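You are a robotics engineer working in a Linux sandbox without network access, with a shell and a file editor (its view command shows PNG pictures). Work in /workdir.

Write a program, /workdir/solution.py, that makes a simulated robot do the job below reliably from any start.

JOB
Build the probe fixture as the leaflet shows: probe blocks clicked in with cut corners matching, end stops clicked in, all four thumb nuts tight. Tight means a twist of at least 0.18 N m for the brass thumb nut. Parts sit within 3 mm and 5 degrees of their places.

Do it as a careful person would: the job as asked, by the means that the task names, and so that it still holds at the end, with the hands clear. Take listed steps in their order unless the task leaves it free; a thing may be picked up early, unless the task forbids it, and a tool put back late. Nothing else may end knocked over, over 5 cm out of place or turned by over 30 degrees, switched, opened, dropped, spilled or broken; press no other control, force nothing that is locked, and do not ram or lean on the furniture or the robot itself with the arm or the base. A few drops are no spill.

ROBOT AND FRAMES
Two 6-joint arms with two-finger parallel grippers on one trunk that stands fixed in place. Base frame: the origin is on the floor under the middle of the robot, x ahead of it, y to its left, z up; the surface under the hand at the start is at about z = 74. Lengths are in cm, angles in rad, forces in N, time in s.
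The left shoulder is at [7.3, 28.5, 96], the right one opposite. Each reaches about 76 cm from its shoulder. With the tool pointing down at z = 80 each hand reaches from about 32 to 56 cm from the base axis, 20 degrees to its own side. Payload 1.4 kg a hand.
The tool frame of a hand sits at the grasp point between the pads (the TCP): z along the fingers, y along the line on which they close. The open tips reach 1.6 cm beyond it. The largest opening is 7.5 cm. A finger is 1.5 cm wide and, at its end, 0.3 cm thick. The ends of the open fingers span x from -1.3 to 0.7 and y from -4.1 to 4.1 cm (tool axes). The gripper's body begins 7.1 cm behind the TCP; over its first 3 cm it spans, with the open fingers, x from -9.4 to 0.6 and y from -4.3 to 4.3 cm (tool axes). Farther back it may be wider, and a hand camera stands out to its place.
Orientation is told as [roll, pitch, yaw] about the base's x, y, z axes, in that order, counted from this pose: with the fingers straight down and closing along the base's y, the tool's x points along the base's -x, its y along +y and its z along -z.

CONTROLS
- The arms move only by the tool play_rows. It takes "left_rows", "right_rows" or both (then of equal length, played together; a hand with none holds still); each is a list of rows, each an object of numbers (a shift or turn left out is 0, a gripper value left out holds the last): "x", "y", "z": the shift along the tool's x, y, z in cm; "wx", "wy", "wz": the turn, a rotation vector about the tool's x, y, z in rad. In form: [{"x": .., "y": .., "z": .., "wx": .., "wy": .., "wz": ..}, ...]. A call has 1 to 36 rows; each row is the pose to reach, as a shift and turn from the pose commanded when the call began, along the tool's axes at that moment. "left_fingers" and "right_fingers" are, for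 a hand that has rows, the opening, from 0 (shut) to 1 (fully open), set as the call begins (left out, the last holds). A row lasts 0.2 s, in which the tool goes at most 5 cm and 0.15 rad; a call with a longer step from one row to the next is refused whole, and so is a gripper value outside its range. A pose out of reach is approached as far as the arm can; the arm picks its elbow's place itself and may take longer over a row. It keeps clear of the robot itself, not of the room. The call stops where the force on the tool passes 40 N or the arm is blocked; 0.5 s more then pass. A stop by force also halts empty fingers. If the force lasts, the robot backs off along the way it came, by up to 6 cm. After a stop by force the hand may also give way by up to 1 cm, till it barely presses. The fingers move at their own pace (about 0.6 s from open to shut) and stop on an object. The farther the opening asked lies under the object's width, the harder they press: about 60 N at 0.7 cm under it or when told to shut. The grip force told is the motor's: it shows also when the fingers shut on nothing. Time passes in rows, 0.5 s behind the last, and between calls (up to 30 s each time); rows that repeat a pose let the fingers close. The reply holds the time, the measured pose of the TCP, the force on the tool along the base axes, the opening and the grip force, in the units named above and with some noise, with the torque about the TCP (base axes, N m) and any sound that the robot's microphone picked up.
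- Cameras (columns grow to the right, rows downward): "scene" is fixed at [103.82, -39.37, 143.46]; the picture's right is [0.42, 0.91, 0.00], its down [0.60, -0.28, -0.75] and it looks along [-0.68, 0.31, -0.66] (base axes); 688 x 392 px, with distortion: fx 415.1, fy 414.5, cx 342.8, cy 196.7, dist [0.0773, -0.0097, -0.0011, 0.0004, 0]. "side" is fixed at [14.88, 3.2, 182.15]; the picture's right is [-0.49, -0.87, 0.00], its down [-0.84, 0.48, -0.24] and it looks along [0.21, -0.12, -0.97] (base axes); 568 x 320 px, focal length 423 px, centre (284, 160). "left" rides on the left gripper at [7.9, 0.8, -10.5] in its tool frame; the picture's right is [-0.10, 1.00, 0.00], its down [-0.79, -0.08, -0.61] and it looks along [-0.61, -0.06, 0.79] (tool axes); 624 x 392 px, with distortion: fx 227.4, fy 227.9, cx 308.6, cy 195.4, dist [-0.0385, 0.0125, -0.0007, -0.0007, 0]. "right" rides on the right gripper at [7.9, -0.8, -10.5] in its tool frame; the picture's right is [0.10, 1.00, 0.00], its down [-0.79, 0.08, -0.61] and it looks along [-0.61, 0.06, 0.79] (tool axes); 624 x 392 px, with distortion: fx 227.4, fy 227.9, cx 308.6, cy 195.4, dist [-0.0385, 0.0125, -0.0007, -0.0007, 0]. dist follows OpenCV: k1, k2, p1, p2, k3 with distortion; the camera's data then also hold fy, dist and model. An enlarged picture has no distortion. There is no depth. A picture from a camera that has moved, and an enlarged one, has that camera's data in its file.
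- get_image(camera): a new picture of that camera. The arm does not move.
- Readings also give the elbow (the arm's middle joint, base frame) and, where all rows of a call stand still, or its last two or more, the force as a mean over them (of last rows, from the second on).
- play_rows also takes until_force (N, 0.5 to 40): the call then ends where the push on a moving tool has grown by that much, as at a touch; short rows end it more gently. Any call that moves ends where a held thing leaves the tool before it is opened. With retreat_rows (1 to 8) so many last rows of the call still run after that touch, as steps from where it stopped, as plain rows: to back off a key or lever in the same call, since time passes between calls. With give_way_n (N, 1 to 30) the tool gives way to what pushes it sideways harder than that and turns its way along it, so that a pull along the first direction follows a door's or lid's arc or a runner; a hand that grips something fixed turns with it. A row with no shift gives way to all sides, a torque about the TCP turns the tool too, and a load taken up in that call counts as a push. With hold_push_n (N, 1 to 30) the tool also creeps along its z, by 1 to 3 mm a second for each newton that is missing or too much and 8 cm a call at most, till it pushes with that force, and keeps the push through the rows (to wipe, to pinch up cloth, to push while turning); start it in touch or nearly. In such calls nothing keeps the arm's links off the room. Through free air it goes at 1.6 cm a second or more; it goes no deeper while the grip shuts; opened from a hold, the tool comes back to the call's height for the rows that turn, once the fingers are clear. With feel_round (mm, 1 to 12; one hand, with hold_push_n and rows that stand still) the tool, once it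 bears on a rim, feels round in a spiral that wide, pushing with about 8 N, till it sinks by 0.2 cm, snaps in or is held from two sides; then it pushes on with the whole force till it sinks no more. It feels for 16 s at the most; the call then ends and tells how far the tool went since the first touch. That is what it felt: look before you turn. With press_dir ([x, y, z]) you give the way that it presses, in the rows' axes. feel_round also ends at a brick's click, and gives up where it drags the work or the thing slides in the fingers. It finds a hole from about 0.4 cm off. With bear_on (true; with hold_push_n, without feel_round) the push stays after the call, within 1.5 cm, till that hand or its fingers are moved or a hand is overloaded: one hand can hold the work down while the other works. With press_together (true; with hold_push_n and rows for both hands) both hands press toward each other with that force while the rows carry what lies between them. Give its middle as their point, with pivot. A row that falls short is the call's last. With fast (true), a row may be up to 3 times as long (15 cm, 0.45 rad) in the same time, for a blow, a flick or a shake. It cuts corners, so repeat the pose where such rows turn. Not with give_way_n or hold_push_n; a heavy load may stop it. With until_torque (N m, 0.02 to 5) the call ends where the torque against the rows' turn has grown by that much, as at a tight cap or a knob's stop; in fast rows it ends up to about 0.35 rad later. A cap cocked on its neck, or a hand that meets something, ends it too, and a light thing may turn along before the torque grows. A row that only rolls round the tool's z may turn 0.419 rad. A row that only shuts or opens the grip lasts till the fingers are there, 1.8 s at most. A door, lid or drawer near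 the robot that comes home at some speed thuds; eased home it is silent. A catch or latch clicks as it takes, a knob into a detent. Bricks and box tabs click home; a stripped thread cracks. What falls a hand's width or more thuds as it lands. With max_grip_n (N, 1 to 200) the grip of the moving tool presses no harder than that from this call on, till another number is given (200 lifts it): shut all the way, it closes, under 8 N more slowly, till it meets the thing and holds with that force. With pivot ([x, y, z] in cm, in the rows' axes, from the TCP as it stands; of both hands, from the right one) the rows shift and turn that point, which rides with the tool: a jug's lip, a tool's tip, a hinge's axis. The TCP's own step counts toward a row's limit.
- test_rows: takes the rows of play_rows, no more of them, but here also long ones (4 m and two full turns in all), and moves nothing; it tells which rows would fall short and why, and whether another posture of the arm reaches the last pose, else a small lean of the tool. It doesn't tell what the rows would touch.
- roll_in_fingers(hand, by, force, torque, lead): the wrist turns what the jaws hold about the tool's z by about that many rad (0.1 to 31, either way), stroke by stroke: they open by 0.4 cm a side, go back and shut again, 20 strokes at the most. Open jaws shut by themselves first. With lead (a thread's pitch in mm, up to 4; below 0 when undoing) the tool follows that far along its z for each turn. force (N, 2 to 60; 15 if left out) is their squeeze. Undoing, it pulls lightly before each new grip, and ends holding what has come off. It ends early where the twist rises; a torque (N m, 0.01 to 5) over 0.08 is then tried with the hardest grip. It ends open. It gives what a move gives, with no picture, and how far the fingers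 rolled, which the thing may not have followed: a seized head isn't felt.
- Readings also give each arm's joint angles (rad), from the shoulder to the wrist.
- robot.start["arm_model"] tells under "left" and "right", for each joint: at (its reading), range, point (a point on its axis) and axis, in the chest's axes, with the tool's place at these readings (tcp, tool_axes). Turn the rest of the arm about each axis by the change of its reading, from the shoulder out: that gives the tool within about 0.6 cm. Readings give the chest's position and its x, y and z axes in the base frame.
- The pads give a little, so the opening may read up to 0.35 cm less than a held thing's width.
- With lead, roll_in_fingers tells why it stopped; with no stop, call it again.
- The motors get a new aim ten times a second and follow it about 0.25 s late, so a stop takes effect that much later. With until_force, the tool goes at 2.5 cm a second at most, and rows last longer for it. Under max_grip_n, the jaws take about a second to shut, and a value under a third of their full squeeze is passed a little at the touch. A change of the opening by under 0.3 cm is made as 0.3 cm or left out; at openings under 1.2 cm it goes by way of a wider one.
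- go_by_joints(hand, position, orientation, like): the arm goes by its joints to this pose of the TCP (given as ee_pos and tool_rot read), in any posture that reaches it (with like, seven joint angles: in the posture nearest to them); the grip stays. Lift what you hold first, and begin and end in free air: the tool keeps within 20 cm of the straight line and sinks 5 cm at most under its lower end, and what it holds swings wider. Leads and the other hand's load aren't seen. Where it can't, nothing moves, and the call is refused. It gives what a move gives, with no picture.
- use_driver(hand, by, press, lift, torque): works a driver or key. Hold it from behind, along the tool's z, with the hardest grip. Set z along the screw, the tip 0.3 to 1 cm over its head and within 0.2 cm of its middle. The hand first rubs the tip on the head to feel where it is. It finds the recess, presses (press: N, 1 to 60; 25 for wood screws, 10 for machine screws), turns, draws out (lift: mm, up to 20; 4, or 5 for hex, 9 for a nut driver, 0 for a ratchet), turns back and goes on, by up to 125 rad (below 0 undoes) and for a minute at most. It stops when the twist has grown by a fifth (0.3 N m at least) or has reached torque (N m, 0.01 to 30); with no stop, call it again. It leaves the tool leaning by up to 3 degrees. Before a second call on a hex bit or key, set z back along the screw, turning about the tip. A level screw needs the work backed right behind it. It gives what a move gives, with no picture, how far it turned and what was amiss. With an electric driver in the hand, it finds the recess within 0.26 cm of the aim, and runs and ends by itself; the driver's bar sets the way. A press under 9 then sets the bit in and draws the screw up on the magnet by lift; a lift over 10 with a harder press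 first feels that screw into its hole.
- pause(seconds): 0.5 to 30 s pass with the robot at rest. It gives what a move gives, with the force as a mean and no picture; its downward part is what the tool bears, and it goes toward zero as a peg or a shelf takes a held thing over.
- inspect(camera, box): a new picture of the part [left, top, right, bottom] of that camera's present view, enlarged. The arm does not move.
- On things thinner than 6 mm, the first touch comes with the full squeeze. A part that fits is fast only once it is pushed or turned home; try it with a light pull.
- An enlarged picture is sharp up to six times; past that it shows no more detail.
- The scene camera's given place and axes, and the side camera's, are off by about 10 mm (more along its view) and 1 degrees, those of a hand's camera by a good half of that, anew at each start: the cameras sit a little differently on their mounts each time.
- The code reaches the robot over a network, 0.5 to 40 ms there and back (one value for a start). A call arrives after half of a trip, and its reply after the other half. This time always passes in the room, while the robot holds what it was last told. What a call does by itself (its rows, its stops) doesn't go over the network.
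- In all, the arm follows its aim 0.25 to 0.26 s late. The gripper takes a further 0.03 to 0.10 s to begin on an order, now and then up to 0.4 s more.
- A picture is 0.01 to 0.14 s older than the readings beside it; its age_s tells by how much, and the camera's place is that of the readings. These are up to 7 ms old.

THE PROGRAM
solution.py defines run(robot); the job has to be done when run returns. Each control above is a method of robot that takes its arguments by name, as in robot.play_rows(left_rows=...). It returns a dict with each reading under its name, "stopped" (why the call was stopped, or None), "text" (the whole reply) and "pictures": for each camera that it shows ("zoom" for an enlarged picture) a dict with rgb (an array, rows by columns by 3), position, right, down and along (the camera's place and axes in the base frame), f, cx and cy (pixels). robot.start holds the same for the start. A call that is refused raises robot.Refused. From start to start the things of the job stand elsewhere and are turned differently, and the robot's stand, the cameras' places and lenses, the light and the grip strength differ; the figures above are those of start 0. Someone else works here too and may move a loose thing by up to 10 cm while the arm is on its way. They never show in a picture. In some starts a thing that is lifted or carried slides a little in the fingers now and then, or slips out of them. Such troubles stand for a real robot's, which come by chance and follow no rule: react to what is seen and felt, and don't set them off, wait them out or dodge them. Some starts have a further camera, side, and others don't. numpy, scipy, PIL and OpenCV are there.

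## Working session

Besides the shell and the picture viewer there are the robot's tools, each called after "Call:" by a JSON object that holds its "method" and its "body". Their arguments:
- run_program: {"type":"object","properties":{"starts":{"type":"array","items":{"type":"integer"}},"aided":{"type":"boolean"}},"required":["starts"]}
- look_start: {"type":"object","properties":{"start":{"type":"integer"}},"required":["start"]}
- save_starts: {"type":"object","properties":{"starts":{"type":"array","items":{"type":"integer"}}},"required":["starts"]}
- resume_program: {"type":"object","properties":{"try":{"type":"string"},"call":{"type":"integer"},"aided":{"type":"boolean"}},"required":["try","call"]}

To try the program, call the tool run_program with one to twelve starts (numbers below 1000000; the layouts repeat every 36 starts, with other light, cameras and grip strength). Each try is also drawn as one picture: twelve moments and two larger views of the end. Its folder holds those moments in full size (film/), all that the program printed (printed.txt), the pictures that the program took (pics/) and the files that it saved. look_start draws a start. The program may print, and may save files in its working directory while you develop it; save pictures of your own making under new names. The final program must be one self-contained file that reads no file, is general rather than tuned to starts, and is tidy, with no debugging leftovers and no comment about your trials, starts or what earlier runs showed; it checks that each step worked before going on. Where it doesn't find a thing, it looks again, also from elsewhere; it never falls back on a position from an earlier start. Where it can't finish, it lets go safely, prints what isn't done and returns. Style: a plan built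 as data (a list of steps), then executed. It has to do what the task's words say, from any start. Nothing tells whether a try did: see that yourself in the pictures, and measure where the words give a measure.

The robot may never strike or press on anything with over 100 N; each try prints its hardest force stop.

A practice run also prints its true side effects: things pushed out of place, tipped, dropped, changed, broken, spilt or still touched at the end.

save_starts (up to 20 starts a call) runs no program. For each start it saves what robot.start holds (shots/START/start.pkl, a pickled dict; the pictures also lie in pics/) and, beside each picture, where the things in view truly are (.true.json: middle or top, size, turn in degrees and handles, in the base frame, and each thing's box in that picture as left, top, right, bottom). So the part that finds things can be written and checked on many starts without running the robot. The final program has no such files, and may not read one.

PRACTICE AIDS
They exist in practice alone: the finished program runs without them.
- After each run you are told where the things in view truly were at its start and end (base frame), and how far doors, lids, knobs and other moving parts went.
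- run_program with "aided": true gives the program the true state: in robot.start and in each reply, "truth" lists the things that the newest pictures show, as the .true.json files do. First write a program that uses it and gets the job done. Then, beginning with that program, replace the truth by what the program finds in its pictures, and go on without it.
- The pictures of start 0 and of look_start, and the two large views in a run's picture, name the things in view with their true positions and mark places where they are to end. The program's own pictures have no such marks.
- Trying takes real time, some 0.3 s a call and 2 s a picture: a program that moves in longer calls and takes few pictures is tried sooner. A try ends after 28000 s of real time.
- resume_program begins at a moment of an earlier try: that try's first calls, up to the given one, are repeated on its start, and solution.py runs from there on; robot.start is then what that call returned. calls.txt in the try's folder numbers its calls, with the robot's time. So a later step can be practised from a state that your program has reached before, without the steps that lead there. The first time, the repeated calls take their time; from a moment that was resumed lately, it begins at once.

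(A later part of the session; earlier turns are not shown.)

```bash
cd /workdir && cat src/f_board.py src/i_grasps.py
```

```text
# ---------------------------------------------------------------- finding the board, calibrating the arms

def top_view(pic, channel, z, xs, ys):
    """A picture's channel laid onto a level grid, and where on the grid the picture shows anything."""
    grid = np.stack(np.meshgrid(xs, ys, [z], indexing="ij"), -1)[:, :, 0]
    uv = pic.project(grid)
    seen = pic.inside(uv) & (pic.depth(grid) > 4) & (sample(pic.hidden, uv) == 0)
    return sample(pic.channel(channel), uv), seen


def spot(pics, channel, z, pattern, middle, span, yaws=(0.0,)):
    """The pose near a middle at which a pattern of weighted rectangles best matches the pictures' top views."""
    cell, rim = 0.4, 60
    xs, ys = (m + cell * np.arange(-int(s / cell) - rim, int(s / cell) + rim + 1) for m, s in zip(middle, span))
    total = np.zeros((len(xs), len(ys)), np.float32)
    for pic in pics:
        value, seen = top_view(pic, channel, z, xs, ys)
        if seen.sum() > 200:
            total += np.clip(value - np.median(value[seen]), -0.6, 1.2) * seen
    grid = np.stack(np.meshgrid(*[cell * np.arange(-rim, rim + 1)] * 2, [0], indexing="ij"), -1)[:, :, 0]
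    results = []
    for yaw in yaws:
        local, kernel = grid @ rot_z(yaw), np.zeros(grid.shape[:2], np.float32)
        for size_x, size_y, x, weight in pattern:
            inside = np.clip(([size_x / 2, size_y / 2] - np.abs(local[..., :2] - [x, 0])) / cell + 0.5, 0, 1).prod(-1)
            kernel += (weight - kernel) * inside
        _, score, _, (j, i) = cv2.minMaxLoc(cv2.matchTemplate(total, kernel, cv2.TM_CCORR))
        results.append((score, pose(rot_z(yaw), (xs[i + rim], ys[j + rim], 0))))
    return max(results, key=lambda result: result[0])[1]


SMALL_TURNS = np.arange(-15, 16, 3) * DEG
BOARD_PATTERN = [(21, 28, 0, -1), (16, 23, 0, 1)]
TRAY_PATTERN = [(26, 26, 0, -1), (22.6, 22.6, 0, 1), (16, 16, 0, 0.2)]
PLATE_PATTERN = [(18, 25, 0, 0.5), (14.6, 21.4, 0, -0.7), (2.6, 7.8, -3.3, 0), (2.6, 7.8, 3.3, 0), (1.6, 7, 0, 4)]


BASE_MARKS = ([(BOARD, "board", {})] + [(solid, "dark", dict(max_reach=8, least=0.4)) for solid in BASE[1:5]]
              + [(ring(0.66, BOARD_TOP + 0.04, at), "light", dict(step=2.5, max_reach=3, least=0.1)) for at in DOTS])
TRAY_MARKS = [(TRAY[0], "dark", dict(least=0.25))]
PLATE_MARKS = ([(PLATE[0][4:], "light", dict(least=0.08)), (PLATE[1], "dark", dict(least=0.4))]
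               + [(box(2.6, 7.8, PLATE_TOP, PLATE_TOP, (x, 0)), "dark", dict(least=0.15)) for x in (-3.3, 3.3)]
               + [(ring(0.46, PLATE_TOP, at), "dark", dict(step=2.5, max_reach=5, least=0.15)) for at in POSTS])


def visible_marks(pic, marked, things, grow):
    """Contours of some things' marks (in the board's frame), without the bits that any of the things hide."""
    contours = []
    for owner in marked:
        for solid, channel, options in owner.marks:
            contour = outline(pic, np.eye(4), apply(owner.T, solid), channel, **options)
            contours.append((owner, contour.only(pic.inside(pic.project(contour.points), -40) & (pic.depth(contour.points) > 3))))
    points = np.concatenate([contour.points for _, contour in contours])
    owners = np.concatenate([np.full(len(contour.points), id(owner)) for owner, contour in contours])
    hidden = np.zeros(len(points), bool)
    for thing in (thing for thing in things if thing.solid):
        eye, local = apply(inv(thing.T), pic.T[:3, 3]), apply(inv(thing.T), points)
        for solid, placed in zip(thing.solids, thing.placed()):
            hull = Hull.of(solid)
            ask = (points[:, 2] < placed[:, 2].max() - 0.1) & ~hidden
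            ask &= (owners != id(thing)) | ((local @ hull.planes[:, :3].T + hull.planes[:, 3]).max(1) > grow + 0.05)
            hidden[ask] = hull.hides(eye, local[ask], grow)
    ends = np.cumsum([len(contour.points) for _, contour in contours])
    return [contour.only(~part) for (_, contour), part in zip(contours, np.split(hidden, ends))]


def fit_marks(pics, marked, things, prior, blur, start=np.eye(4)):
    """The motion, by about `blur` cm, that puts some things' marks where the pictures show them."""
    contours = {id(pic.rgb): visible_marks(pic, marked, things, min(blur + 0.1, 0.45)) for pic in pics}
    scale = np.mean([0.85 * pic.f / max(pic.T[2, 3] - marked[0].T[2, 3], 9.0) for pic in pics])
    widest = np.clip((3 * min(blur, 0.7) + 0.25) * scale, 5, 40)
    return fit_pose(pics, lambda pic, T: contours[id(pic.rgb)], start, prior, [*np.geomspace(widest, 2.5, 5), 2, 2],
                    centre=np.eye(4), play=2.0 if len(pics) > 1 else 1e-3)


def locate(arm, pic, marked, things):
    """Corrects the pose of the arm's latest picture by the marks that it shows.  False if it shows too few."""
    for widening, least in ((1, 50), (5, 110)):
        doubt = arm.model.doubt(arm.q) * widening ** 2
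        blur = math.sqrt(np.trace(doubt[:3, :3]) + 100 * np.trace(doubt[3:, 3:]))
        starts = [np.eye(4)] + [shift(z=z) @ spot([pic], "board", BOARD_TOP + z, BOARD_PATTERN, (0, 0), (8, 8), SMALL_TURNS)
                                for z in (-3, 0, 3) if blur > 0.8]
        fit = max((fit_marks([pic], marked, things, np.linalg.inv(9 * doubt), blur, start) for start in starts),
                  key=lambda fit: fit.count)
        log("marks", arm.name, round(blur, 2), round(fit.matched, 2), fit.count, (six(fit.T) * [10, 10, 10, 57, 57, 57]).round(1))
        if fit.matched > (0.78 if blur > 0.45 else 0.6) and fit.count >= least:
            pic.T = inv(fit.T) @ pic.T
            arm.model.add_sight(arm.q, pic.T, fit.information)
            return True
        if blur > 0.45:
            break
    return False


def refit(thing, pics, things, prior, blur):
    """The pose of a thing with marks as pictures show it, given a prior's information in its own axes; and the fit."""
    back = np.linalg.inv(twists(thing.T))
    fit = fit_marks(pics, [thing], things, back.T @ prior @ back, blur)
    log("refit", thing.name, round(fit.matched, 2), fit.count, six(fit.T @ thing.T) * [1, 1, 1, 57, 57, 57])
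    return fit.T @ thing.T, fit


def find_leaflet(pics):
    """The pose at which the pictures best show the leaflet's lower and side edges as the rim of white paper."""
    wide, high = np.ptp(LEAFLET, axis=0)[1:]
    t = np.linspace(0.03, 0.97, 12)
    rim = np.concatenate([np.c_[0 * t - 0.3, y + 0 * t, z * t] for y, z in (((t - 0.5) * wide, 0), (wide / 2, high), (-wide / 2, high))])
    inward = np.repeat([[0, 0, 1], [0, -1, 0], [0, 1, 0]], len(t), 0)
    best, steps = np.array([15.0, 0.0, 0.0]), np.array([0.8, 1.0, 2 * DEG])
    for n, gap in ((8, 0.9), (3, 0.4)):
        grid = best + steps * np.array(list(itertools.product(range(-n, n + 1), repeat=3)))
        T = pose(rot_z(grid[:, 2]) @ rot_y(LEAFLET_LEAN), grid * [1, 1, 0])
        inner, outer, score = apply(T, rim + gap * inward), apply(T, rim - gap * inward), 0
        for pic in pics:
            a, b = pic.project(inner), pic.project(outer)
            seen = pic.inside(a) & pic.inside(b) & (pic.depth(inner) > 4) & (sample(pic.hidden, a) + sample(pic.hidden, b) == 0)
            paper, beyond = sample(pic.channel("rgb"), a), sample(pic.channel("rgb"), b)
            white = ramp(paper.min(-1) / np.percentile(pic.rgb[::8, ::8].min(-1), 97), 0.45, 0.7)
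            score = score + (seen * (white * ramp((paper - beyond).max(-1), 3, 25) - 0.25)).sum(1)
        best, steps = grid[score.argmax()], steps / 3
    return T[score.argmax()]


def sight_fingers(arm):
    """Fits the fingers' ends in a new picture, which tells the arm how its camera is mounted."""
    rims = [((FINGER_RIM + [0, arm.width / 2, 0]) * [1, side, 1])[::-side] for side in (-1, 1)]

    def contours(pic, T):
        return [chain(pic, T, rim[:-1], rim[1:], "dark", 3.0, least=0.25) for rim in rims]

    pic = arm.look(apply(arm.tool, np.concatenate(rims)), 12 if arm.model.fingers else 25)
    pic.T, pic.hidden = np.eye(4), 0 * pic.hidden
    spread = [0.6, 0.6, 0.9, DEG, DEG, DEG]
    widest = pic.f * (0.012 if arm.model.fingers else 0.075)
    fit = fit_pose([pic], contours, inv(arm.model.eye), spread, [*np.geomspace(widest, 2.5, 6), 2, 2])
    log("fingers", arm.name, arm.width, round(fit.matched, 2), fit.count, (six(arm.model.eye @ fit.T) * [10, 10, 10, 57, 57, 57]).round(1))
    if fit.matched > 0.5 and fit.count > 30:
        arm.model.add_fingers(fit)
        return True
    return False


def calibrate(arm, things, rng, count):
    """Looks at the board from postures that tell the most about the arm, till it has so many sights."""
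    model, pics, misses = arm.model, [], 0
    typical = np.diag(np.square([0.1, 0.1, 0.1, 0.25 * DEG, 0.25 * DEG, 0.15 * DEG]))
    for _ in range(4 * count):
        if len(model.sights) >= count:
            return pics
        if misses >= 3:
            model.sights, pics, misses = [], [], 0
            model.learn()
        early = len(model.sights) < 2
        tools, q = viewpoints(arm, things, BOARD_TOP * UP, 28 if early else 21, 38, rng, 6.0 if early else 3.0,
                              steepness=(0.8 if early else 0.55, 1))
        corners = apply(inv(tools @ model.eye), BOARD)
        slopes = corners[..., :2] / np.maximum(corners[..., 2:], 1.0)
        shown = ((np.abs(slopes[..., 0]) < 1.3) & (slopes[..., 1] > -0.82) & (slopes[..., 1] < 0.1)).mean(-1)
        J = model.camera_slopes(q)[1]
        gain = np.linalg.slogdet(J @ model.covariance @ np.swapaxes(J, 1, 2) + typical)[1] - np.linalg.slogdet(typical)[1]
        worth = (1 if early else gain) / (2 + np.abs(q - arm.q).max(-1)) * shown ** 2
        try:
            arm.follow(route(arm, things, tools[np.argmax(worth)], arm.width))
        except Trouble:
            continue
        pic = arm.look(BOARD if len(model.sights) > 3 else None, 10)
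        found = locate(arm, pic, [thing for thing in things if thing.name == "base"], things)
        pics, misses = (pics + [pic], 0) if found else (pics, misses + 1)
    raise Trouble("the board could not be seen well enough")


# ---------------------------------------------------------------- planning grasps and regrasps

PITCHES = np.arange(-180, 180, 7.5) * DEG
HOVER = 4.5
WIDE, NARROW = 1.8, 0.7             # how much wider than a part the fingers open


class Holds:
    """The ways to hold a kind of part, by class (closing and pitch) and by the pads' offset."""

    @staticmethod
    @functools.lru_cache(maxsize=None)
    def of(kind):
        return Holds(kind)

    def __init__(self, kind):
        half = np.ptp(kind.solids[kind.main], axis=0) / 2
        yaws, self.pitches = (a.ravel() for a in np.meshgrid(np.array(kind.closings) * DEG, PITCHES, indexing="ij"))
        R = tool_turn(yaws, self.pitches)
        self.widths = (2 * np.abs(R[:, :, 1]) @ half).round(2)
        offsets = np.array([(x, 0, z) for x in (0, -0.3, 0.3, -0.55, 0.55) for z in (0, -0.3, -0.6, 0.2, 0.4, 0.6, 0.8)])
        places = kind.middle + offsets @ np.swapaxes(rot_z(yaws), 1, 2) - (R @ PAD)[:, None]
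        self.tools = pose(R[:, None], places)
        grid = np.stack(np.meshgrid(np.linspace(-1, 1, 15) * (not kind.round), 0, np.linspace(-1, 1, 15)), -1).reshape(-1, 3)
        face = (grid @ np.swapaxes(rot_z(yaws), 1, 2) * half)[:, None]
        x, _, z = np.moveaxis(apply(inv(self.tools), face + kind.middle), -1, 0)
        touch = (ramp(z, 1.6, 1.3) * ramp(x, 0.68, 0.35) * ramp(x + 0.5 * (1.6 - z), -0.8, -0.45))[..., None] + 1e-6
        centre = (touch * face).sum(2) / touch.sum(2)
        extent = np.sqrt((touch * (face - centre[:, :, None]) ** 2).sum((2, 3)) / touch.sum((2, 3)))
        self.costs = 2.5 * norm(centre[..., :2]) + 12 * np.maximum(0.42 - extent, 0) + 0.3 * norm(offsets) \
            + 4 * (self.widths > MAX_OPENING - WIDE)[:, None]
        self.costs[(extent < 0.14) | (touch.max((2, 3)) < 0.6)] = np.inf
        if kind is PLATES:
            self.costs[clearance([], shift(z=-PLATE_TOP) @ self.tools, 2.0) < 0.2] = np.inf
        # Fingertips that reach down to the shoulder of a part that clicks in would bear on the rim of its socket.
        tips = apply(self.tools, np.array([[0.7, 0, 1.6], [-0.8, 0, 1.6], [-1.6, 0, 0.8]]))[..., 2].min(-1)
        self.pressing = 4 * ramp(tips - kind.solids[kind.main][:, 2].min(), 0.6, 0) ** 2 * (kind in (*BLOCKS, STOPS))


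def leeway(arm, tools):
    """The joints' slack with the tool at these poses and above them."""
    return np.minimum(arm.slack(arm.joints(tools)), arm.slack(arm.joints(above(tools, HOVER))))


def reach_costs(arm, tools, things, least=0.045):
    """What it costs to have the tool at these poses and above them; infinite if it can't get there."""
    slack, lean = leeway(arm, tools), np.arccos(np.clip(-tools[..., 2, 2], -1, 1))
    good = np.asarray((slack > least) & (lean < 1.25))
    costs = np.where(good, 2.5 * ramp(slack, 0.25, 0.04) ** 2 + 1.5 * lean ** 2, np.inf)
    costs[good] += squeeze_costs(clearance(things, above(tools[good], HOVER), 3.5, cap=1.5), 0.1, 1.5)
    return costs


def squeeze_costs(gaps, least, ample):
    return np.where(gaps > least, 5 * ramp(gaps, ample, least) ** 2, np.inf)


def room_costs(things, tools, width, tight=np.inf):
    """What it costs that the fingers at these poses have little room to open; and how far they may open.

    `tight` is the cost of having no room to open at all.
    """
    gaps = np.minimum.accumulate([clearance(things, tools, width + more, cap=0.5) for more in (-0.2, NARROW, WIDE)])
    costs = squeeze_costs(gaps, -0.05, 0.45) + [[tight], [0.8], [0]]
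    return costs.min(0), width + np.where(costs[2] <= costs[1], WIDE, NARROW)


def rest_costs(arm, tools, things):
    """What it costs to let go of a part, or to take it, in the open with the tool at these poses."""
    costs = reach_costs(arm, tools, things)
    good = np.isfinite(costs)
    costs[good] += squeeze_costs(clearance(things, tools[good], 4.5, cap=1.0, table=False), 0.2, 1.0)
    return costs


def hold_costs(arm, kind, poses, things, sweep=0, tight=np.inf):
    """For each hold, at the best of these poses of the part: its cost, that pose's index, the opening.

    With a sweep, the arm has to reach so many further poses in a row as well.
    """
    holds = Holds.of(kind)
    nominal = poses[:, None] @ holds.tools[:, 0]
    good, reach = (np.abs(nominal[..., 2, 1]) < 0.6) & (nominal[..., 2, 2] < -0.3), np.full(nominal.shape[:2], np.inf)
    good[good] = clearance([], nominal[good], 2.0) > -0.9
    reach[good] = reach_costs(arm, nominal[good], things)
    reach = np.max([np.roll(reach, k, 0) for k in range(sweep + 1)], 0)
    costs = reach[:, :, None] + np.where(np.isfinite(holds.costs), 0, np.inf)
    openings = np.zeros(costs.shape)
    for width in np.unique(holds.widths):
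        index = np.nonzero(np.isfinite(costs) & (holds.widths == width)[:, None])
        tools = poses[index[0]] @ holds.tools[index[1:]]
        room, openings[index] = room_costs(things, tools, width, tight)
        costs[index] += room + squeeze_costs(leeway(arm, tools), 0.03, 0.06)
    best = costs.argmin(0)
    return costs.min(0), best, np.take_along_axis(openings, best[None], 0)[0]


def rested(kind, R, spot):
    """Poses of a part that is turned by R and touches the table, with its middle over the spots."""
    low = (kind.corners @ np.swapaxes(R, -1, -2))[..., 2].min(-1)
    return pose(R, np.asarray(spot) - (R @ kind.middle) * [1, 1, 0] - low[..., None] * UP)


@dataclass
class Move:
    """One pick and put.  `hold` is the tool's pose in the part's frame; without `rest` the part goes to its place."""
    cost: float
    arm: Arm
    start: np.ndarray
    hold: np.ndarray
    width: float
    opening: float
    rest: np.ndarray = None
    askew: bool = False     # whether the fingers merely nip the part, wherever they can


class Rests:
    """The ways to rest a part on the table, by side, spot and yaw, and the cost that is still to come from each.

    A part may be let go tipped by a few steps of pitch, from where it falls onto its side.
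    """

    TIPS = np.array([0, -1, 1, -2, 2, -3, 3])

    def __init__(self, arms, kind, spots, things, finish):
        self.kind, self.spots, holds = kind, spots, Holds.of(kind)
        self.sides = np.array([np.eye(3), rot_y(math.pi / 2), rot_y(-math.pi / 2)] + [rot_y(math.pi)] * (kind in (NUTS, STOPS))
                              + [rot_x(k * math.pi / 2) for k in (1, -1) if not kind.round])
        self.poses = rested(kind, (np.array(ALL_ROUND) @ self.sides[:, None])[:, None], spots[:, None]).reshape(len(self.sides), -1, 4, 4)
        level = np.abs((self.poses[:, :1] @ holds.tools[:, 0])[..., 2, 1:2]) < 0.1
        table = np.where(level, squeeze_costs(clearance([], self.poses[:, :1, None] @ holds.tools, 2.0, cap=0.5), 0.05, 0.45), np.inf)
        self.reach = np.full((len(arms), *self.poses.shape[:2], len(holds.tools)), np.inf)
        for (a, arm), (side, classes) in itertools.product(enumerate(arms), enumerate(np.isfinite(table + holds.costs).any(-1))):
            self.reach[a, side][:, classes] = rest_costs(arm, self.poses[side][:, None] @ holds.tools[classes, 0], things)
        taking = self.reach.copy()
        for side in np.flatnonzero(np.abs(self.sides[:, 2, 2]) > 0.5) if kind.round else ():
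            taking[:, side] = self.reach[:, side].reshape(len(arms), len(spots), len(ALL_ROUND), -1).min(2).repeat(len(ALL_ROUND), 1)
        tips, onward = self.TIPS[:5 if kind in (SPRINGS, STOPS) else 7], finish
        for _ in range(4):
            self.value = (taking + (table + holds.costs + onward[:, None]).min(-1)[:, :, None]).min((0, 3)) + 3
            putting = (self.reach + self.value[:, :, None]).min(2)[..., None] + table
            self.costs = np.array([putting[:, :, self.tipped(np.arange(len(holds.tools)), tip)] + 0.45 * tip ** 2 for tip in tips])
            onward = np.minimum(finish, self.costs.min((0, 2)))

    @staticmethod
    def tipped(c, tip):
        return c - c % len(PITCHES) + (c + tip) % len(PITCHES)

    def best_for(self, a, c, k):
        """The pose in which arm a best lets go of the part that it has in the hold of class c and offset k."""
        tools = Holds.of(self.kind).tools[:, k, :3, :3]
        tip, side = np.unravel_index(np.argmin(self.costs[:, a, :, c, k]), (len(self.costs), len(self.sides)))
        landing = self.tipped(c, self.TIPS[tip])
        node = np.argmin(self.reach[a, side, :, landing] + self.value[side])
        return rested(self.kind, self.poses[side, node, :3, :3] @ tools[landing] @ tools[c].T, self.spots[node // len(ALL_ROUND)])

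    def as_it_lies(self, T):
        """Rests for a part that keeps the attitude that it has at T, and the cost still to come from each."""
        turns = self.kind.copies(T)[:, None, :3, :3] @ np.swapaxes(self.sides, 1, 2)
        copy, side = np.unravel_index(turns[..., 2, 2].argmax(), turns.shape[:2])
        R = np.array(ALL_ROUND) @ rot_z(-yaw_of(turns[copy, side])) @ T[:3, :3]
        return rested(self.kind, R, self.spots[:, None]).reshape(-1, 4, 4), self.value[side]


def nips(part, ways):
    """Tool poses that nip a part without regard to its faces; the widths nipped and spanned, and how poor each nip is.

    Each way holds the tool's yaw, pitch and roll, and the pads' offset from the part's middle.
    """
    kind, R = part.kind, tool_turn(*ways.T[:3])
    tools = pose(R, part.middle + ways[:, 3:] - R @ PAD)
    points = apply(inv(tools) @ part.T, kind.points)
    x, y, z = np.moveaxis(points, -1, 0)
    between = (z < 1.5) & (x < 0.6) & (x + 1.6 - z > -0.7)
    ends = [np.where(between, side * y, -9) for side in (1, -1)]
    weights = np.array([np.exp((end - end.max(1, keepdims=True)) / 0.05) for end in ends])[..., None]
    high, low = (weights * points).sum(2) / weights.sum(2)
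    centre, tools = (high + low) / 2, tools @ pose(p=(high + low) / 2 * [0, 1, 0])
    across = np.abs(R[:, :, 1] @ part.T[:3, :3])
    aligned = np.maximum(norm(across[:, :2]), across[:, 2] * (kind is NUTS)) if kind.round else across.max(1)
    costs = 12 * (norm((high - low)[:, ::2]) / (high - low)[:, 1].clip(0.1)) ** 2 + 30 * (1 - aligned) \
        + 3 * ramp(between.mean(1), 0.55, 0.15) + 2 * norm((apply(inv(tools), part.middle[None])[:, 0] - centre)[:, ::2]) ** 2
    on_pins = (weights[..., 0] * (kind.points[:, 2] > kind.solids[kind.main][:, 2].max() + 0.01)).max((0, 2)) > 0.01
    spans = 2 * np.where(z < 2.0, np.abs(y - centre[:, 1:2]), 0).max(1)
    return tools, (high - low)[:, 1], np.ceil(spans / 0.3) * 0.3, np.where(on_pins | (between.mean(1) < 0.15), np.inf, costs)


def plan_nip(arms, part, things, rests, shun):
    """The best way to merely nip a part that is hard to get at, and to take it into the open."""
    poses, values = rests.as_it_lies(part.T)
    rng, moves = np.random.default_rng(part.failures), [Move(np.inf, arms[0], part.T, part.T, 0, 0)]
    for arm in arms:
        ways = np.c_[rng.uniform(-1, 1, (2500, 3)) * [math.pi, 0.95, 0.9], rng.normal(0.35 * UP, 0.25, (2500, 3))]
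        for scatter in (0.12, 0.06, 0.03, 0):
            tools, widths, spans, costs = nips(part, ways)
            costs, openings = costs + reach_costs(arm, tools, things) + shun(arm, tools), spans.copy()
            for span in np.unique(spans):
                good = np.isfinite(costs) & (spans == span)
                room, openings[good] = room_costs(things, tools[good], span)
                costs[good] += room
            ways = ways[np.argsort(costs)[:12]]
            ways = np.r_[ways, rng.normal(ways.repeat(30, 0), scatter * np.array([2, 1, 1.5, 1, 1, 1]))]
        for k in np.argsort(costs)[:min(5, np.isfinite(costs).sum())]:
            hold = inv(part.T) @ tools[k]
            total = costs[k] + values + rest_costs(arm, poses @ hold, things) + 8 * ramp(clearance([], poses @ hold, spans[k]), 0.1, -0.6)
            moves.append(Move(total.min() + 2, arm, part.T, hold, widths[k], openings[k], poses[total.argmin()], True))
    return min(moves, key=lambda move: move.cost)


def plan_move(arms, part, goals, sweep, things, spots, shun):
    """The first move of the cheapest way to get a part to one of the goal poses, resting it on the table if need be."""
    kind, holds = part.kind, Holds.of(part.kind)
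    copies, others = kind.copies(part.T), [thing for thing in things if thing is not part]
    now, which, openings = (np.array(a) for a in zip(*[hold_costs(arm, kind, copies, others) for arm in arms]))
    now = now + holds.costs + np.array([shun(arm, copies[i] @ holds.tools) for arm, i in zip(arms, which)])
    finish = np.array([hold_costs(arm, kind, goals, others, sweep, 2.0 if kind in BLOCKS else np.inf)[0] for arm in arms]) \
        + 1.5 * holds.pitches[:, None] ** 2 + holds.pressing

    def move(costs):
        index = np.unravel_index(np.argmin(costs), costs.shape)
        return Move(costs[index], arms[index[0]], copies[which[index]], holds.tools[index[1:]], holds.widths[index[1]],
                    openings[index]), index

    best = move(now + finish)[0]
    if best.cost < 7 or not len(spots) or not np.isfinite(finish).any():
        return best
    rests = Rests(arms, kind, spots, others, finish)
    detour, index = move(now + rests.costs.min((0, 2)))
    if detour.cost < best.cost:
        best = replace(detour, rest=rests.best_for(*index))
    return best if best.cost < 11 else min(best, plan_nip(arms, part, others, rests, shun), key=lambda move: move.cost)


def plan_press(arms, part, things):
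    """The grasp of a part that stands in its place in which an arm gives way the least under a push."""
    holds, copies, moves = Holds.of(part.kind), part.kind.copies(part.T), []
    for arm in arms:
        costs, which, openings = hold_costs(arm, part.kind, copies, things)
        give = np.abs(arm.lead_for(arm.joints(copies[which] @ holds.tools), 30 * UP, part.middle)).max(-1)
        costs = np.nan_to_num(costs + holds.costs + 5 * holds.pressing + 40 * give, nan=np.inf, posinf=np.inf)
        index = np.unravel_index(costs.argmin(), costs.shape)
        moves.append(Move(costs[index], arm, copies[which[index]], holds.tools[index], holds.widths[index[0]], openings[index]))
    move = min(moves, key=lambda move: move.cost)
    if not np.isfinite(move.cost):
        raise Trouble(f"the {part.name} can't be reached for pressing")
    return move
```

```bash
cd /workdir && cat src/g_parts.py
```

```text
# ---------------------------------------------------------------- the loose parts and how they lie

@dataclass(eq=False)
class Kind:
    """A kind of part.  Its frame has the origin under its middle and z up, as it is to be fitted."""
    name: str
    solids: list
    colours: list           # for each solid: its channel, or None if it doesn't show as a surface
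    rounding: float         # radius of the main solid's edges
    lookalikes: list        # turns about the main solid's middle that leave it looking the same
    symmetries: list        # turns about the main solid's middle that give the same part
    closings: tuple         # the tool's yaws, in the part's frame, at which the fingers can take it
    main: int = 1
    bore: float = 0.0       # radius of a hole along z
    count: int = 4
    grip: float = 200.0     # the hardest squeeze for it, N
    weight: float = 0.0     # N, where it matters to the arm
    blur: float = 0.15      # how far a picture may misplace it when it is in the fingers

    @property
    def colour(self):
        return self.colours[self.main]

    @property
    def middle(self):
        return (self.solids[self.main].min(0) + self.solids[self.main].max(0)) / 2

    @property
    def corners(self):
        return np.concatenate(self.solids)

    def points(self):
        """Its corners and some points of its faces."""
        return np.concatenate([self.corners] + [Hull.of(solid).points[::12] for solid in self.solids])

    @property
    def round(self):
        return len(self.symmetries) > 2

    def copies(self, T):
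        """All poses in which the part is just as it is at T."""
        return T @ np.array([about(self.middle, R) for R in self.symmetries])

    def attitudes(self):
        """Orientations, spread over all there are, in which the coloured solids look different."""
        shown = np.concatenate([s for s, c in zip(self.solids, self.colours) if c == self.colour]) - self.middle
        ways = sorted((w for w in itertools.product((0, 1, -1), repeat=3) if any(w)), key=lambda w: np.abs(w).sum())
        probes = unit(np.array(ways) + [0.3, 0.1, 0.2])
        turns, shapes = [], np.zeros((1, len(probes)))
        for way, yaw in itertools.product(ways, np.arange(24) * 15 * DEG):
            R = rot_z(yaw) @ turn_between(np.add(way, [1e-6, 0, 0]), UP)
            shape = (shown @ R.T @ probes.T).max(0)
            if np.abs(shapes - shape).max(1).min() > 0.12:
                turns.append(R)
                shapes = np.r_[shapes, shape[None]]
        return np.array(turns)


HALF_TURNS = [np.eye(3), rot_z(math.pi), rot_x(math.pi), rot_y(math.pi)]
ALL_ROUND = list(rot_z(np.arange(24) * 15 * DEG))
BLOCKS = [Kind(colour + " probe block", BLOCK, ["black", colour, None], 0.08, HALF_TURNS, HALF_TURNS[:1],
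               (0, 90, 180, 270), count=1) for colour in ("green", "blue", "yellow", "red")]
SPRINGS = Kind("spring", SPRING, ["wire"], 0.0, [np.eye(3)], ALL_ROUND + [rot_y(math.pi) @ R for R in ALL_ROUND], (0,), 0,
               grip=20, blur=0.25)
NUTS = Kind("thumb nut", NUT, ["brass", "brass"], 0.12, [np.eye(3), rot_x(math.pi)], ALL_ROUND, (0,), bore=0.42, grip=35)
STOPS = Kind("end stop", STOP, ["orange", "orange"], 0.08, [rot_x(k * math.pi / 2) for k in range(4)], HALF_TURNS[:2], (0, 90))
PLATES = Kind("floating plate", PLATE, [], 0.0, [], HALF_TURNS[:2], (0, 90), count=1, weight=1.5, blur=0.0)
WARM = [BLOCKS[2], NUTS, STOPS]     # kinds whose colours may be taken for one another
LOOKS = [BLOCKS[:1], BLOCKS[1:2], BLOCKS[3:], WARM, [SPRINGS]]
GROUNDS = ("tray", "base", PLATES.name)
LETTERING = box(1.6, 17, BOARD_TOP, BOARD_TOP, (-7.0, 0))
BOARD_SIDES = [box(0, 23, 0, BOARD_TOP, (x, 0)) for x in (-8, 8)] + [box(16, 0, 0, BOARD_TOP, (0, y)) for y in (-11.5, 11.5)]
DECOYS = {"base": {"orange": BASE, "brass": BASE, "yellow": BASE[1:5],
                   "wire": BASE[1:] + BOARD_SIDES + [LETTERING] + [ring(0.7, BOARD_TOP, at) for at in DOTS]},
          "tray": {"wire": TRAY[1:]}, PLATES.name: {"wire": PLATE}}


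@dataclass(eq=False)
class Part(Thing):
    kind: Kind = None
    keyed: bool = False     # whether a block's cut corners have been seen
    sure: bool = False      # whether its pose is known well enough to take it
    failures: int = 0       # how often it has been tried
    refusals: int = 0       # how often it would not go into its socket

    @property
    def middle(self):
        return apply(self.T, self.kind.middle)


def shrunk(solid, by):
    """A box or cylinder with its faces moved inward."""
    middle, half = (solid.min(0) + solid.max(0)) / 2, np.ptp(solid, axis=0) / 2
    return middle + (solid - middle) * (half - by) / half


def covered(pic, T, points, things):
    """Which of the points (in the frame T) the things hide from the picture's camera."""
    hidden = np.zeros(len(points), bool)
    sight = np.linspace(T[:3, 3], pic.T[:3, 3], 16)
    for thing in things:
        eye, local, line = (apply(inv(thing.T), p) for p in (pic.T[:3, 3], apply(T, points), sight))
        for solid in thing.solids:
            if norm(np.maximum(np.maximum(solid.min(0) - line, line - solid.max(0)), 0)).min() < 3.2:
                hidden |= Hull.of(solid).hides(eye, local)
    return hidden


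def decoys(pic, kind, things, grow=0.0):
    """Mask of the known things that might be taken for a part of this kind."""
    mask = np.zeros_like(pic.hidden)
    for thing in sorted(things, key=lambda thing: (thing.name != "base", thing.name != PLATES.name)):
        if thing.name == PLATES.name:
            mask &= 1 - pic.paint(thing.placed()[:1])
        solids = DECOYS[thing.name].get(kind.colour, []) if thing.name in DECOYS else thing.solids * thing.solid
        pic.paint([apply(thing.T, solid) for solid in solids], grow, mask)
    return mask


def part_contours(kind, things=()):
    """A function that gives the visible edges of a part of this kind, in the frame of its middle."""
    solids = [solid - kind.middle for solid in kind.solids]
    shown = [(solid, colour) for solid, colour in zip(solids, kind.colours) if colour]

    def contours(pic, T):
        eye, found = apply(inv(T), pic.T[:3, 3]), []
        for solid, colour in shown:
            rounding = kind.rounding if solid is solids[kind.main] else 0.0
            rim = outline(pic, T, shrunk(solid, rounding), colour.replace("black", "dark"), 4.0, rounding=rounding,
                          glossy=colour != "wire")
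            edges = [rim]
            sharp = Hull.of(solid).edges[(Hull.of(solid).sides @ np.r_[eye, 1] > 0.2 * norm(eye)).all(1)]
            if len(sharp) and colour == kind.colour != "wire":
                edges.append(chain(pic, T, sharp[:, 0], sharp[:, 1], None, 6.0, max_reach=3))
            for edge in edges:
                drop = covered(pic, T, edge.points, things)
                for other, other_colour in shown:
                    if other is not solid:
                        beyond = 6 * unit(edge.points - eye) * (other_colour == colour and edge is rim)
                        drop |= Hull.of(other).hides(eye, edge.points + beyond)
                found.append(edge.only(~drop))
        for z in (-kind.middle[2], kind.corners[:, 2].max() - kind.middle[2]):
            if kind.bore and (eye[2] - z) * np.sign(z) > 0.3 * norm(eye):
                found.append(outline(pic, T, ring(kind.bore, z - 0.05 * np.sign(z)), "dark", 3.0, max_reach=8))
        return found

    return contours


def agreement(kind, pics, T, things=(), colours=None):
    """For each picture: the area (cm^2) that shows the colours that the part at T would, and the area in view."""
    sums = np.zeros((len(pics), 2))
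    for k, pic in enumerate(pics):
        eye = apply(inv(T), pic.T[:3, 3])
        for solid, colour in zip(kind.solids, kind.colours):
            if colour and colour in (colours or [colour]):
                hull = Hull.of(solid)
                area = hull.normals @ unit(eye - kind.middle)
                points, area = hull.points[area > 0], area[area > 0]
                uv = pic.project(apply(T, points))
                seen = pic.inside(uv, 0) & (sample(pic.hidden, uv) == 0) & ~covered(pic, T, points, things)
                for other, other_colour in zip(kind.solids, kind.colours):
                    if other is not solid and other_colour:
                        seen &= ~Hull.of(other).hides(eye, points)
                sums[k] += (area * seen) @ sample(pic.channel(colour), uv), area @ seen
    return sums


def meeting_point(pics, rays, guess):
    """The point nearest to the cameras' rays (with the guess as a weak prior), and how far they miss it."""
    across = [np.eye(3) - np.outer(ray, ray) for ray in unit(rays)]
    A = sum(across) + np.diag([1e-4, 1e-4, 0.02])
    point = guess + np.linalg.solve(A, sum(P @ (pic.T[:3, 3] - guess) for P, pic in zip(across, pics)))
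    return point, max(norm(P @ (pic.T[:3, 3] - point)) for P, pic in zip(across, pics))


def rough_poses(kind, pics, guess, things):
    """Poses (of the middle) for a part near the guess, those first whose outlines cover its colour best."""
    shown = [s - kind.middle for s, c in zip(kind.solids, kind.colours) if c == kind.colour]
    results, maps = [], []
    for pic in pics:
        value = (pic.channel(kind.colour) - 0.5) * (pic.hidden == 0)
        value = np.where(decoys(pic, kind, things) > 0, np.minimum(value, 0), value).astype(np.float32)
        n = len(value) // 3
        small = Picture({"rgb": np.zeros((44, 44, 3), np.uint8), "f": pic.f / 3, "cx": 22, "cy": 22}, pic.T)
        maps.append((cv2.resize(value[:3 * n, :3 * n], (n, n), interpolation=cv2.INTER_AREA), small))
    for R in kind.attitudes:
        placed, rays, score = [guess + solid @ R.T for solid in shown], [], 0.0
        for pic, (value, small) in zip(pics, maps):
            match = cv2.matchTemplate(value, small.paint(placed).astype(np.float32), cv2.TM_CCORR)
            match = match * (3 / CLOSEUP_SCALE) ** 2
            away = (np.arange(len(match)) - (len(match) - 1) / 2) * 3 / CLOSEUP_SCALE
            _, best, _, (u, v) = cv2.minMaxLoc(match - 0.05 * (away ** 2 + away[:, None] ** 2))
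            rays.append(pic.rays(pic.centre + away[[u, v]] * CLOSEUP_SCALE))
            score += best
        point, miss = meeting_point(pics, np.array(rays), guess)
        results.append((score - 2 * max(miss - 0.2, 0), pose(R, point)))
    return [T for _, T in sorted(results, key=lambda result: -result[0])]


def resting_side(T):
    """The axis of the frame T (with its sign) that points most nearly up, and the angle that it leans by."""
    k = np.argmax(np.abs(T[2, :3]))
    return np.eye(3)[k] * np.sign(T[2, k]), math.acos(min(abs(T[2, k]), 1))


def levelled(T, up):
    """The pose T, tipped about its origin till its direction `up` is upright."""
    return pose(turn_between(T[:3, :3] @ up, UP) @ T[:3, :3], T[:3, 3])


def prior_of(T, across, upward, tilt, yaw):
    """Information, in the axes of T, for these deviations in the room's level and upright directions."""
    R = np.kron(np.eye(2), T[:3, :3])
    return R.T @ np.diag(1 / np.square([across, across, upward, tilt, tilt, yaw])) @ R


def resting_gap(kind, T, things):
    """How far the part at T floats over (above 0) or sinks into (below 0) the table and the things."""
    points = apply(T, kind.points)
    slabs = [Thing("", thing.solids[:1], thing.T) for thing in things if thing.name in GROUNDS]
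    return min([points[:, 2].min()] + [slab.distance(points).min() for slab in slabs])


def find_pose(kind, pics, guess, things):
    """The pose of a part near the guess, from close-ups; also how well it matches, and its area score."""
    to_middle, play = shift(*kind.middle), 0.12 * CLOSEUP_SCALE if len(pics) > 1 else 1e-3
    contours = part_contours(kind, [thing for thing in things if thing.name in GROUNDS])

    def judged(T, level, reaches):
        prior = prior_of(T, 0.6, 0.6, 0.002 if level else 0.1, 0.1)
        fit = fit_pose(pics, contours, T, prior, reaches, play=play)
        area, seen = agreement(kind, fit.pics, fit.T @ inv(to_middle), things).sum(0)
        misfit = max(abs(resting_gap(kind, fit.T @ inv(to_middle), things)) - 0.3, 0)
        return area - 0.4 * seen + 6 * fit.matched - 3 * misfit + (0.7 if level else 0), level, fit

    starts, sides = [], []
    for T in rough_poses(kind, pics, guess, things):
        side, lean = resting_side(T)
        side = tuple(side) if lean < 0.01 else "leaning"
        if sides.count(side) < (3 if side == "leaning" else 1 + (len(sides) < 4)):
            sides.append(side)
            starts.append((T, side != "leaning"))
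    results = sorted((judged(T, level, (10, 6, 3)) for T, level in starts), key=lambda result: -result[0])
    results += [judged(fit.T, False, (8, 5, 3)) for _, level, fit in results[:2]]
    results.sort(key=lambda result: -result[0])
    finalists = [next(r for r in results if r[1] == level) for level in (True, False)]
    score, level, fit = max((judged(fit.T @ pose(R), level, (4, 2.5)) for _, level, fit in finalists
                             for R in kind.lookalikes), key=lambda result: result[0])
    T = fit.T @ inv(to_middle)
    area, seen = agreement(kind, fit.pics, T, things, [kind.colour]).sum(0)
    return T, fit, score, area / max(seen, 1e-3)


def identify(kinds, pics, guess, things, least):
    """The part of one of these kinds that close-ups show near the guess, if they show one."""
    kind, (T, fit, score, fill) = max(((kind, find_pose(kind, pics, guess, things)) for kind in kinds), key=lambda r: r[1][2])
    gap, level = resting_gap(kind, T, things), resting_side(T)[1] < 0.01
    log("identify", kind.name, len(pics), apply(T, kind.middle), "up", T[2, :3], "yaw", round(yaw_of(T) / DEG), f"m {fit.matched:.2f} fill {fill:.2f} score {score:.1f} gap {gap:.2f}")
    pics_out(fit.pics, kind.name, [apply(T, s) for s in kind.solids])
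    if fill < 0.45 or fit.matched < least or gap < (-0.55 if level else -0.8) or fit.count < 15:
        return None
    if level and gap < 0.6:
        way = pics[0].T[:3, 3] - guess if len(pics) == 1 else UP
        T = shift(*(-gap * way / way[2])) @ T
    return Part(kind.name, kind.solids, T, kind=kind, sure=len(pics) > 1 and level and fit.matched > 0.6 and abs(gap) < 0.4)


def key_evidence(part, pic, things):
    """How much more of its foot's edges (cm) a close-up shows of a block as it is taken to lie than turned end for end.

    None if the block isn't there.
    """
    body = replace(part.kind, colours=[None, part.kind.colour, None])
    T, _, fill = track(body, pic, part.T, things, prior_of(part.T, 0.4, 0.15, 0.03, 0.05), 0.8)
    if fill < 0.45:
        return None
    grey = cv2.GaussianBlur(np.log(pic.rgb.mean(-1).astype(np.float32) + 8), (0, 0), 0.9)
    slope = np.dstack([cv2.Sobel(grey, -1, *order) for order in ((1, 0), (0, 1))]) / 8
    sole, top = BLOCK[0][[0, 1, 2, 5, 4, 3]], BLOCK[0][[6, 7, 8, 11, 10, 9]]
    lines, scores = [], []
    for P in (T, T @ pose(rot_z(math.pi))):
        edge, eye = chain(pic, P, np.r_[sole, sole], np.r_[np.roll(sole, 1, 0), top], None, 1.0), apply(inv(P), pic.T[:3, 3])
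        edge = edge.only(~(Hull.of(BLOCK[0]).hides(eye, edge.points) | Hull.of(BLOCK[1]).hides(eye, edge.points, 0.08)
                           | covered(pic, P, edge.points, things)))
        uv = pic.project(apply(P, edge.points))
        along = (pic.project(apply(P, edge.points + 0.01 * edge.directions)) - uv) * 100 / CLOSEUP_SCALE
        lines.append((uv, np.c_[along[:, 1], -along[:, 0]]))
    for (uv, across), (rival, _) in zip(lines, lines[::-1]):
        own = (norm(uv[:, None] - rival) > 3).all(1) & (sample(pic.hidden, uv) == 0) if len(uv) else np.zeros(0, bool)
        if not own.any():
            return 0.0
        normal = unit(across[own])[:, None]
        step = np.abs((sample(slope, uv[own, None] + normal * np.arange(-5, 6)[:, None]) * normal).sum(-1))
        sharpness = np.clip((step[:, 3:8].max(1) - step[:, [0, 1, -2, -1]].mean(1)) / 0.05, -0.3, 1)
        scores.append((sharpness - 0.35) @ norm(across[own]) / CLOSEUP_SCALE)
    pics_out([pic], f"key {scores[0] - scores[1]:.2f}", [apply(T, BLOCK[0])])
    return scores[0] - scores[1]


def track(kind, pic, T, things, prior, reach):
    """Refits a part's pose in one close-up, within `reach` of T.  Also tells how much of it shows its colour."""
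    to_middle = shift(*kind.middle)
    value = ((pic.channel(kind.colour) - 0.5) * (pic.hidden == 0)).astype(np.float32)
    mask = pic.paint([apply(T, s) for s, colour in zip(kind.solids, kind.colours) if colour == kind.colour])
    n = int(reach * CLOSEUP_SCALE)
    match = cv2.matchTemplate(np.pad(value, n), mask.astype(np.float32), cv2.TM_CCORR) / CLOSEUP_SCALE ** 2
    away = np.arange(-n, n + 1) / CLOSEUP_SCALE
    u, v = cv2.minMaxLoc(match - 0.3 * (away ** 2 + away[:, None] ** 2))[3]
    start = shift(*pic.T[:3, :2] @ away[[u, v]]) @ T @ to_middle
    fit = fit_pose([pic], part_contours(kind, things), start, prior, (7, 5, 3, 2.5, 2.5), centre=T @ to_middle)
    T = fit.T @ inv(to_middle)
    area, seen = agreement(kind, [pic], T, things, [kind.colour])[0]
    return T, fit, area / max(seen, 0.3)


def displacement(before, after, solids):
    """How far (cm) the solids' edges have shifted from one close-up to another that is cut out alike."""
    def edges(pic):
        grey = np.log(pic.channel("rgb") + 20)
        return np.sqrt(norm(np.concatenate([cv2.Sobel(grey, -1, *order) for order in ((1, 0), (0, 1))], -1)))

    n = int(0.7 * CLOSEUP_SCALE)
    mask = before.paint(solids, 3) & (1 - cv2.dilate(before.hidden, disc(3)))
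    match = cv2.matchTemplate(edges(after), edges(before)[n:-n, n:-n], cv2.TM_CCOEFF_NORMED, mask=mask[n:-n, n:-n])
    _, likeness, _, place = cv2.minMaxLoc(np.nan_to_num(match))
    log("displacement", np.subtract(place, n), round(likeness, 2))
    return norm(np.subtract(place, n)) / CLOSEUP_SCALE if likeness > 0.4 else np.inf
```

```bash
cd /workdir && cp -r src old/src_052 && grep -l "Refused\|refused" runs/*/log.txt | head; grep -h "TROUBLE" runs/04[125]*/log.txt | sed 's/.* - //' | sed -E 's/(green|blue|yellow|red) //' | sort | uniq -c | sort -rn; cat tmp/ed.py; python3 -c "import pyflakes" ; python3 -c "import pycodestyle"; python3 --version; head -5 runs/045_start205/calls.txt; ls runs/045_start205 | grep -v "^v\|snap"; df -h /workdir | tail -1; du -sh runs
```

```text
     15 the spring is not where it was
      7 the spring doesn't go over the posts
      6 the thumb nut is not where it was
      6 the spring doesn't lie as it did
      6 the floating plate is not where it was
      5 the nut doesn't catch on its thread
      5 the floating plate doesn't go over the posts
      3 the right arm was stopped on its way
      3 the probe block is not where it was
      3 the end stop doesn't sit in the fingers as it should
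      2 the nut is not on its post
      2 the fingers didn't get down round the spring
      2 the end stop doesn't lie as it did
      1 the spring doesn't sit in the fingers as it should
      1 the nut doesn't get tight
      1 the left arm was stopped on its way
      1 the floating plate doesn't sit in its place
      1 the fingers didn't get down round the end stop
      1 the end stop is not where it was
      1 the end stop doesn't go into its socket
      1 the end stop didn't click in
def sub(p,*pairs):
    p='/workdir/'+p;s=open(p).read()
    for a,b in pairs:
        assert s.count(a)==1,(p,a,s.count(a))
        s=s.replace(a,b)
    open(p,'w').write(s)
def between(p,a,b,new):
    p='/workdir/'+p;s=open(p).read();i=s.index(a);j=s.index(b,i) if b else len(s)
    open(p,'w').write(s[:i]+new+s[j:])
Python 3.13.15
1 2.1 s play_rows
2 2.8 s go_by_joints
3 4.6 s play_rows
4 4.6 s inspect
5 6.7 s play_rows
calls.txt
film
film.png
log.txt
pics
printed.txt
rec.pkl
solution.py
/dev/vda        252G   29G   54G  35% /
27G	runsTraceback (most recent call last):
  File "<string>", line 1, in <module>
    import pyflakes
ModuleNotFoundError: No module named 'pyflakes'
Traceback (most recent call last):
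  File "<string>", line 1, in <module>
    import pycodestyle
ModuleNotFoundError: No module named 'pycodestyle'
```

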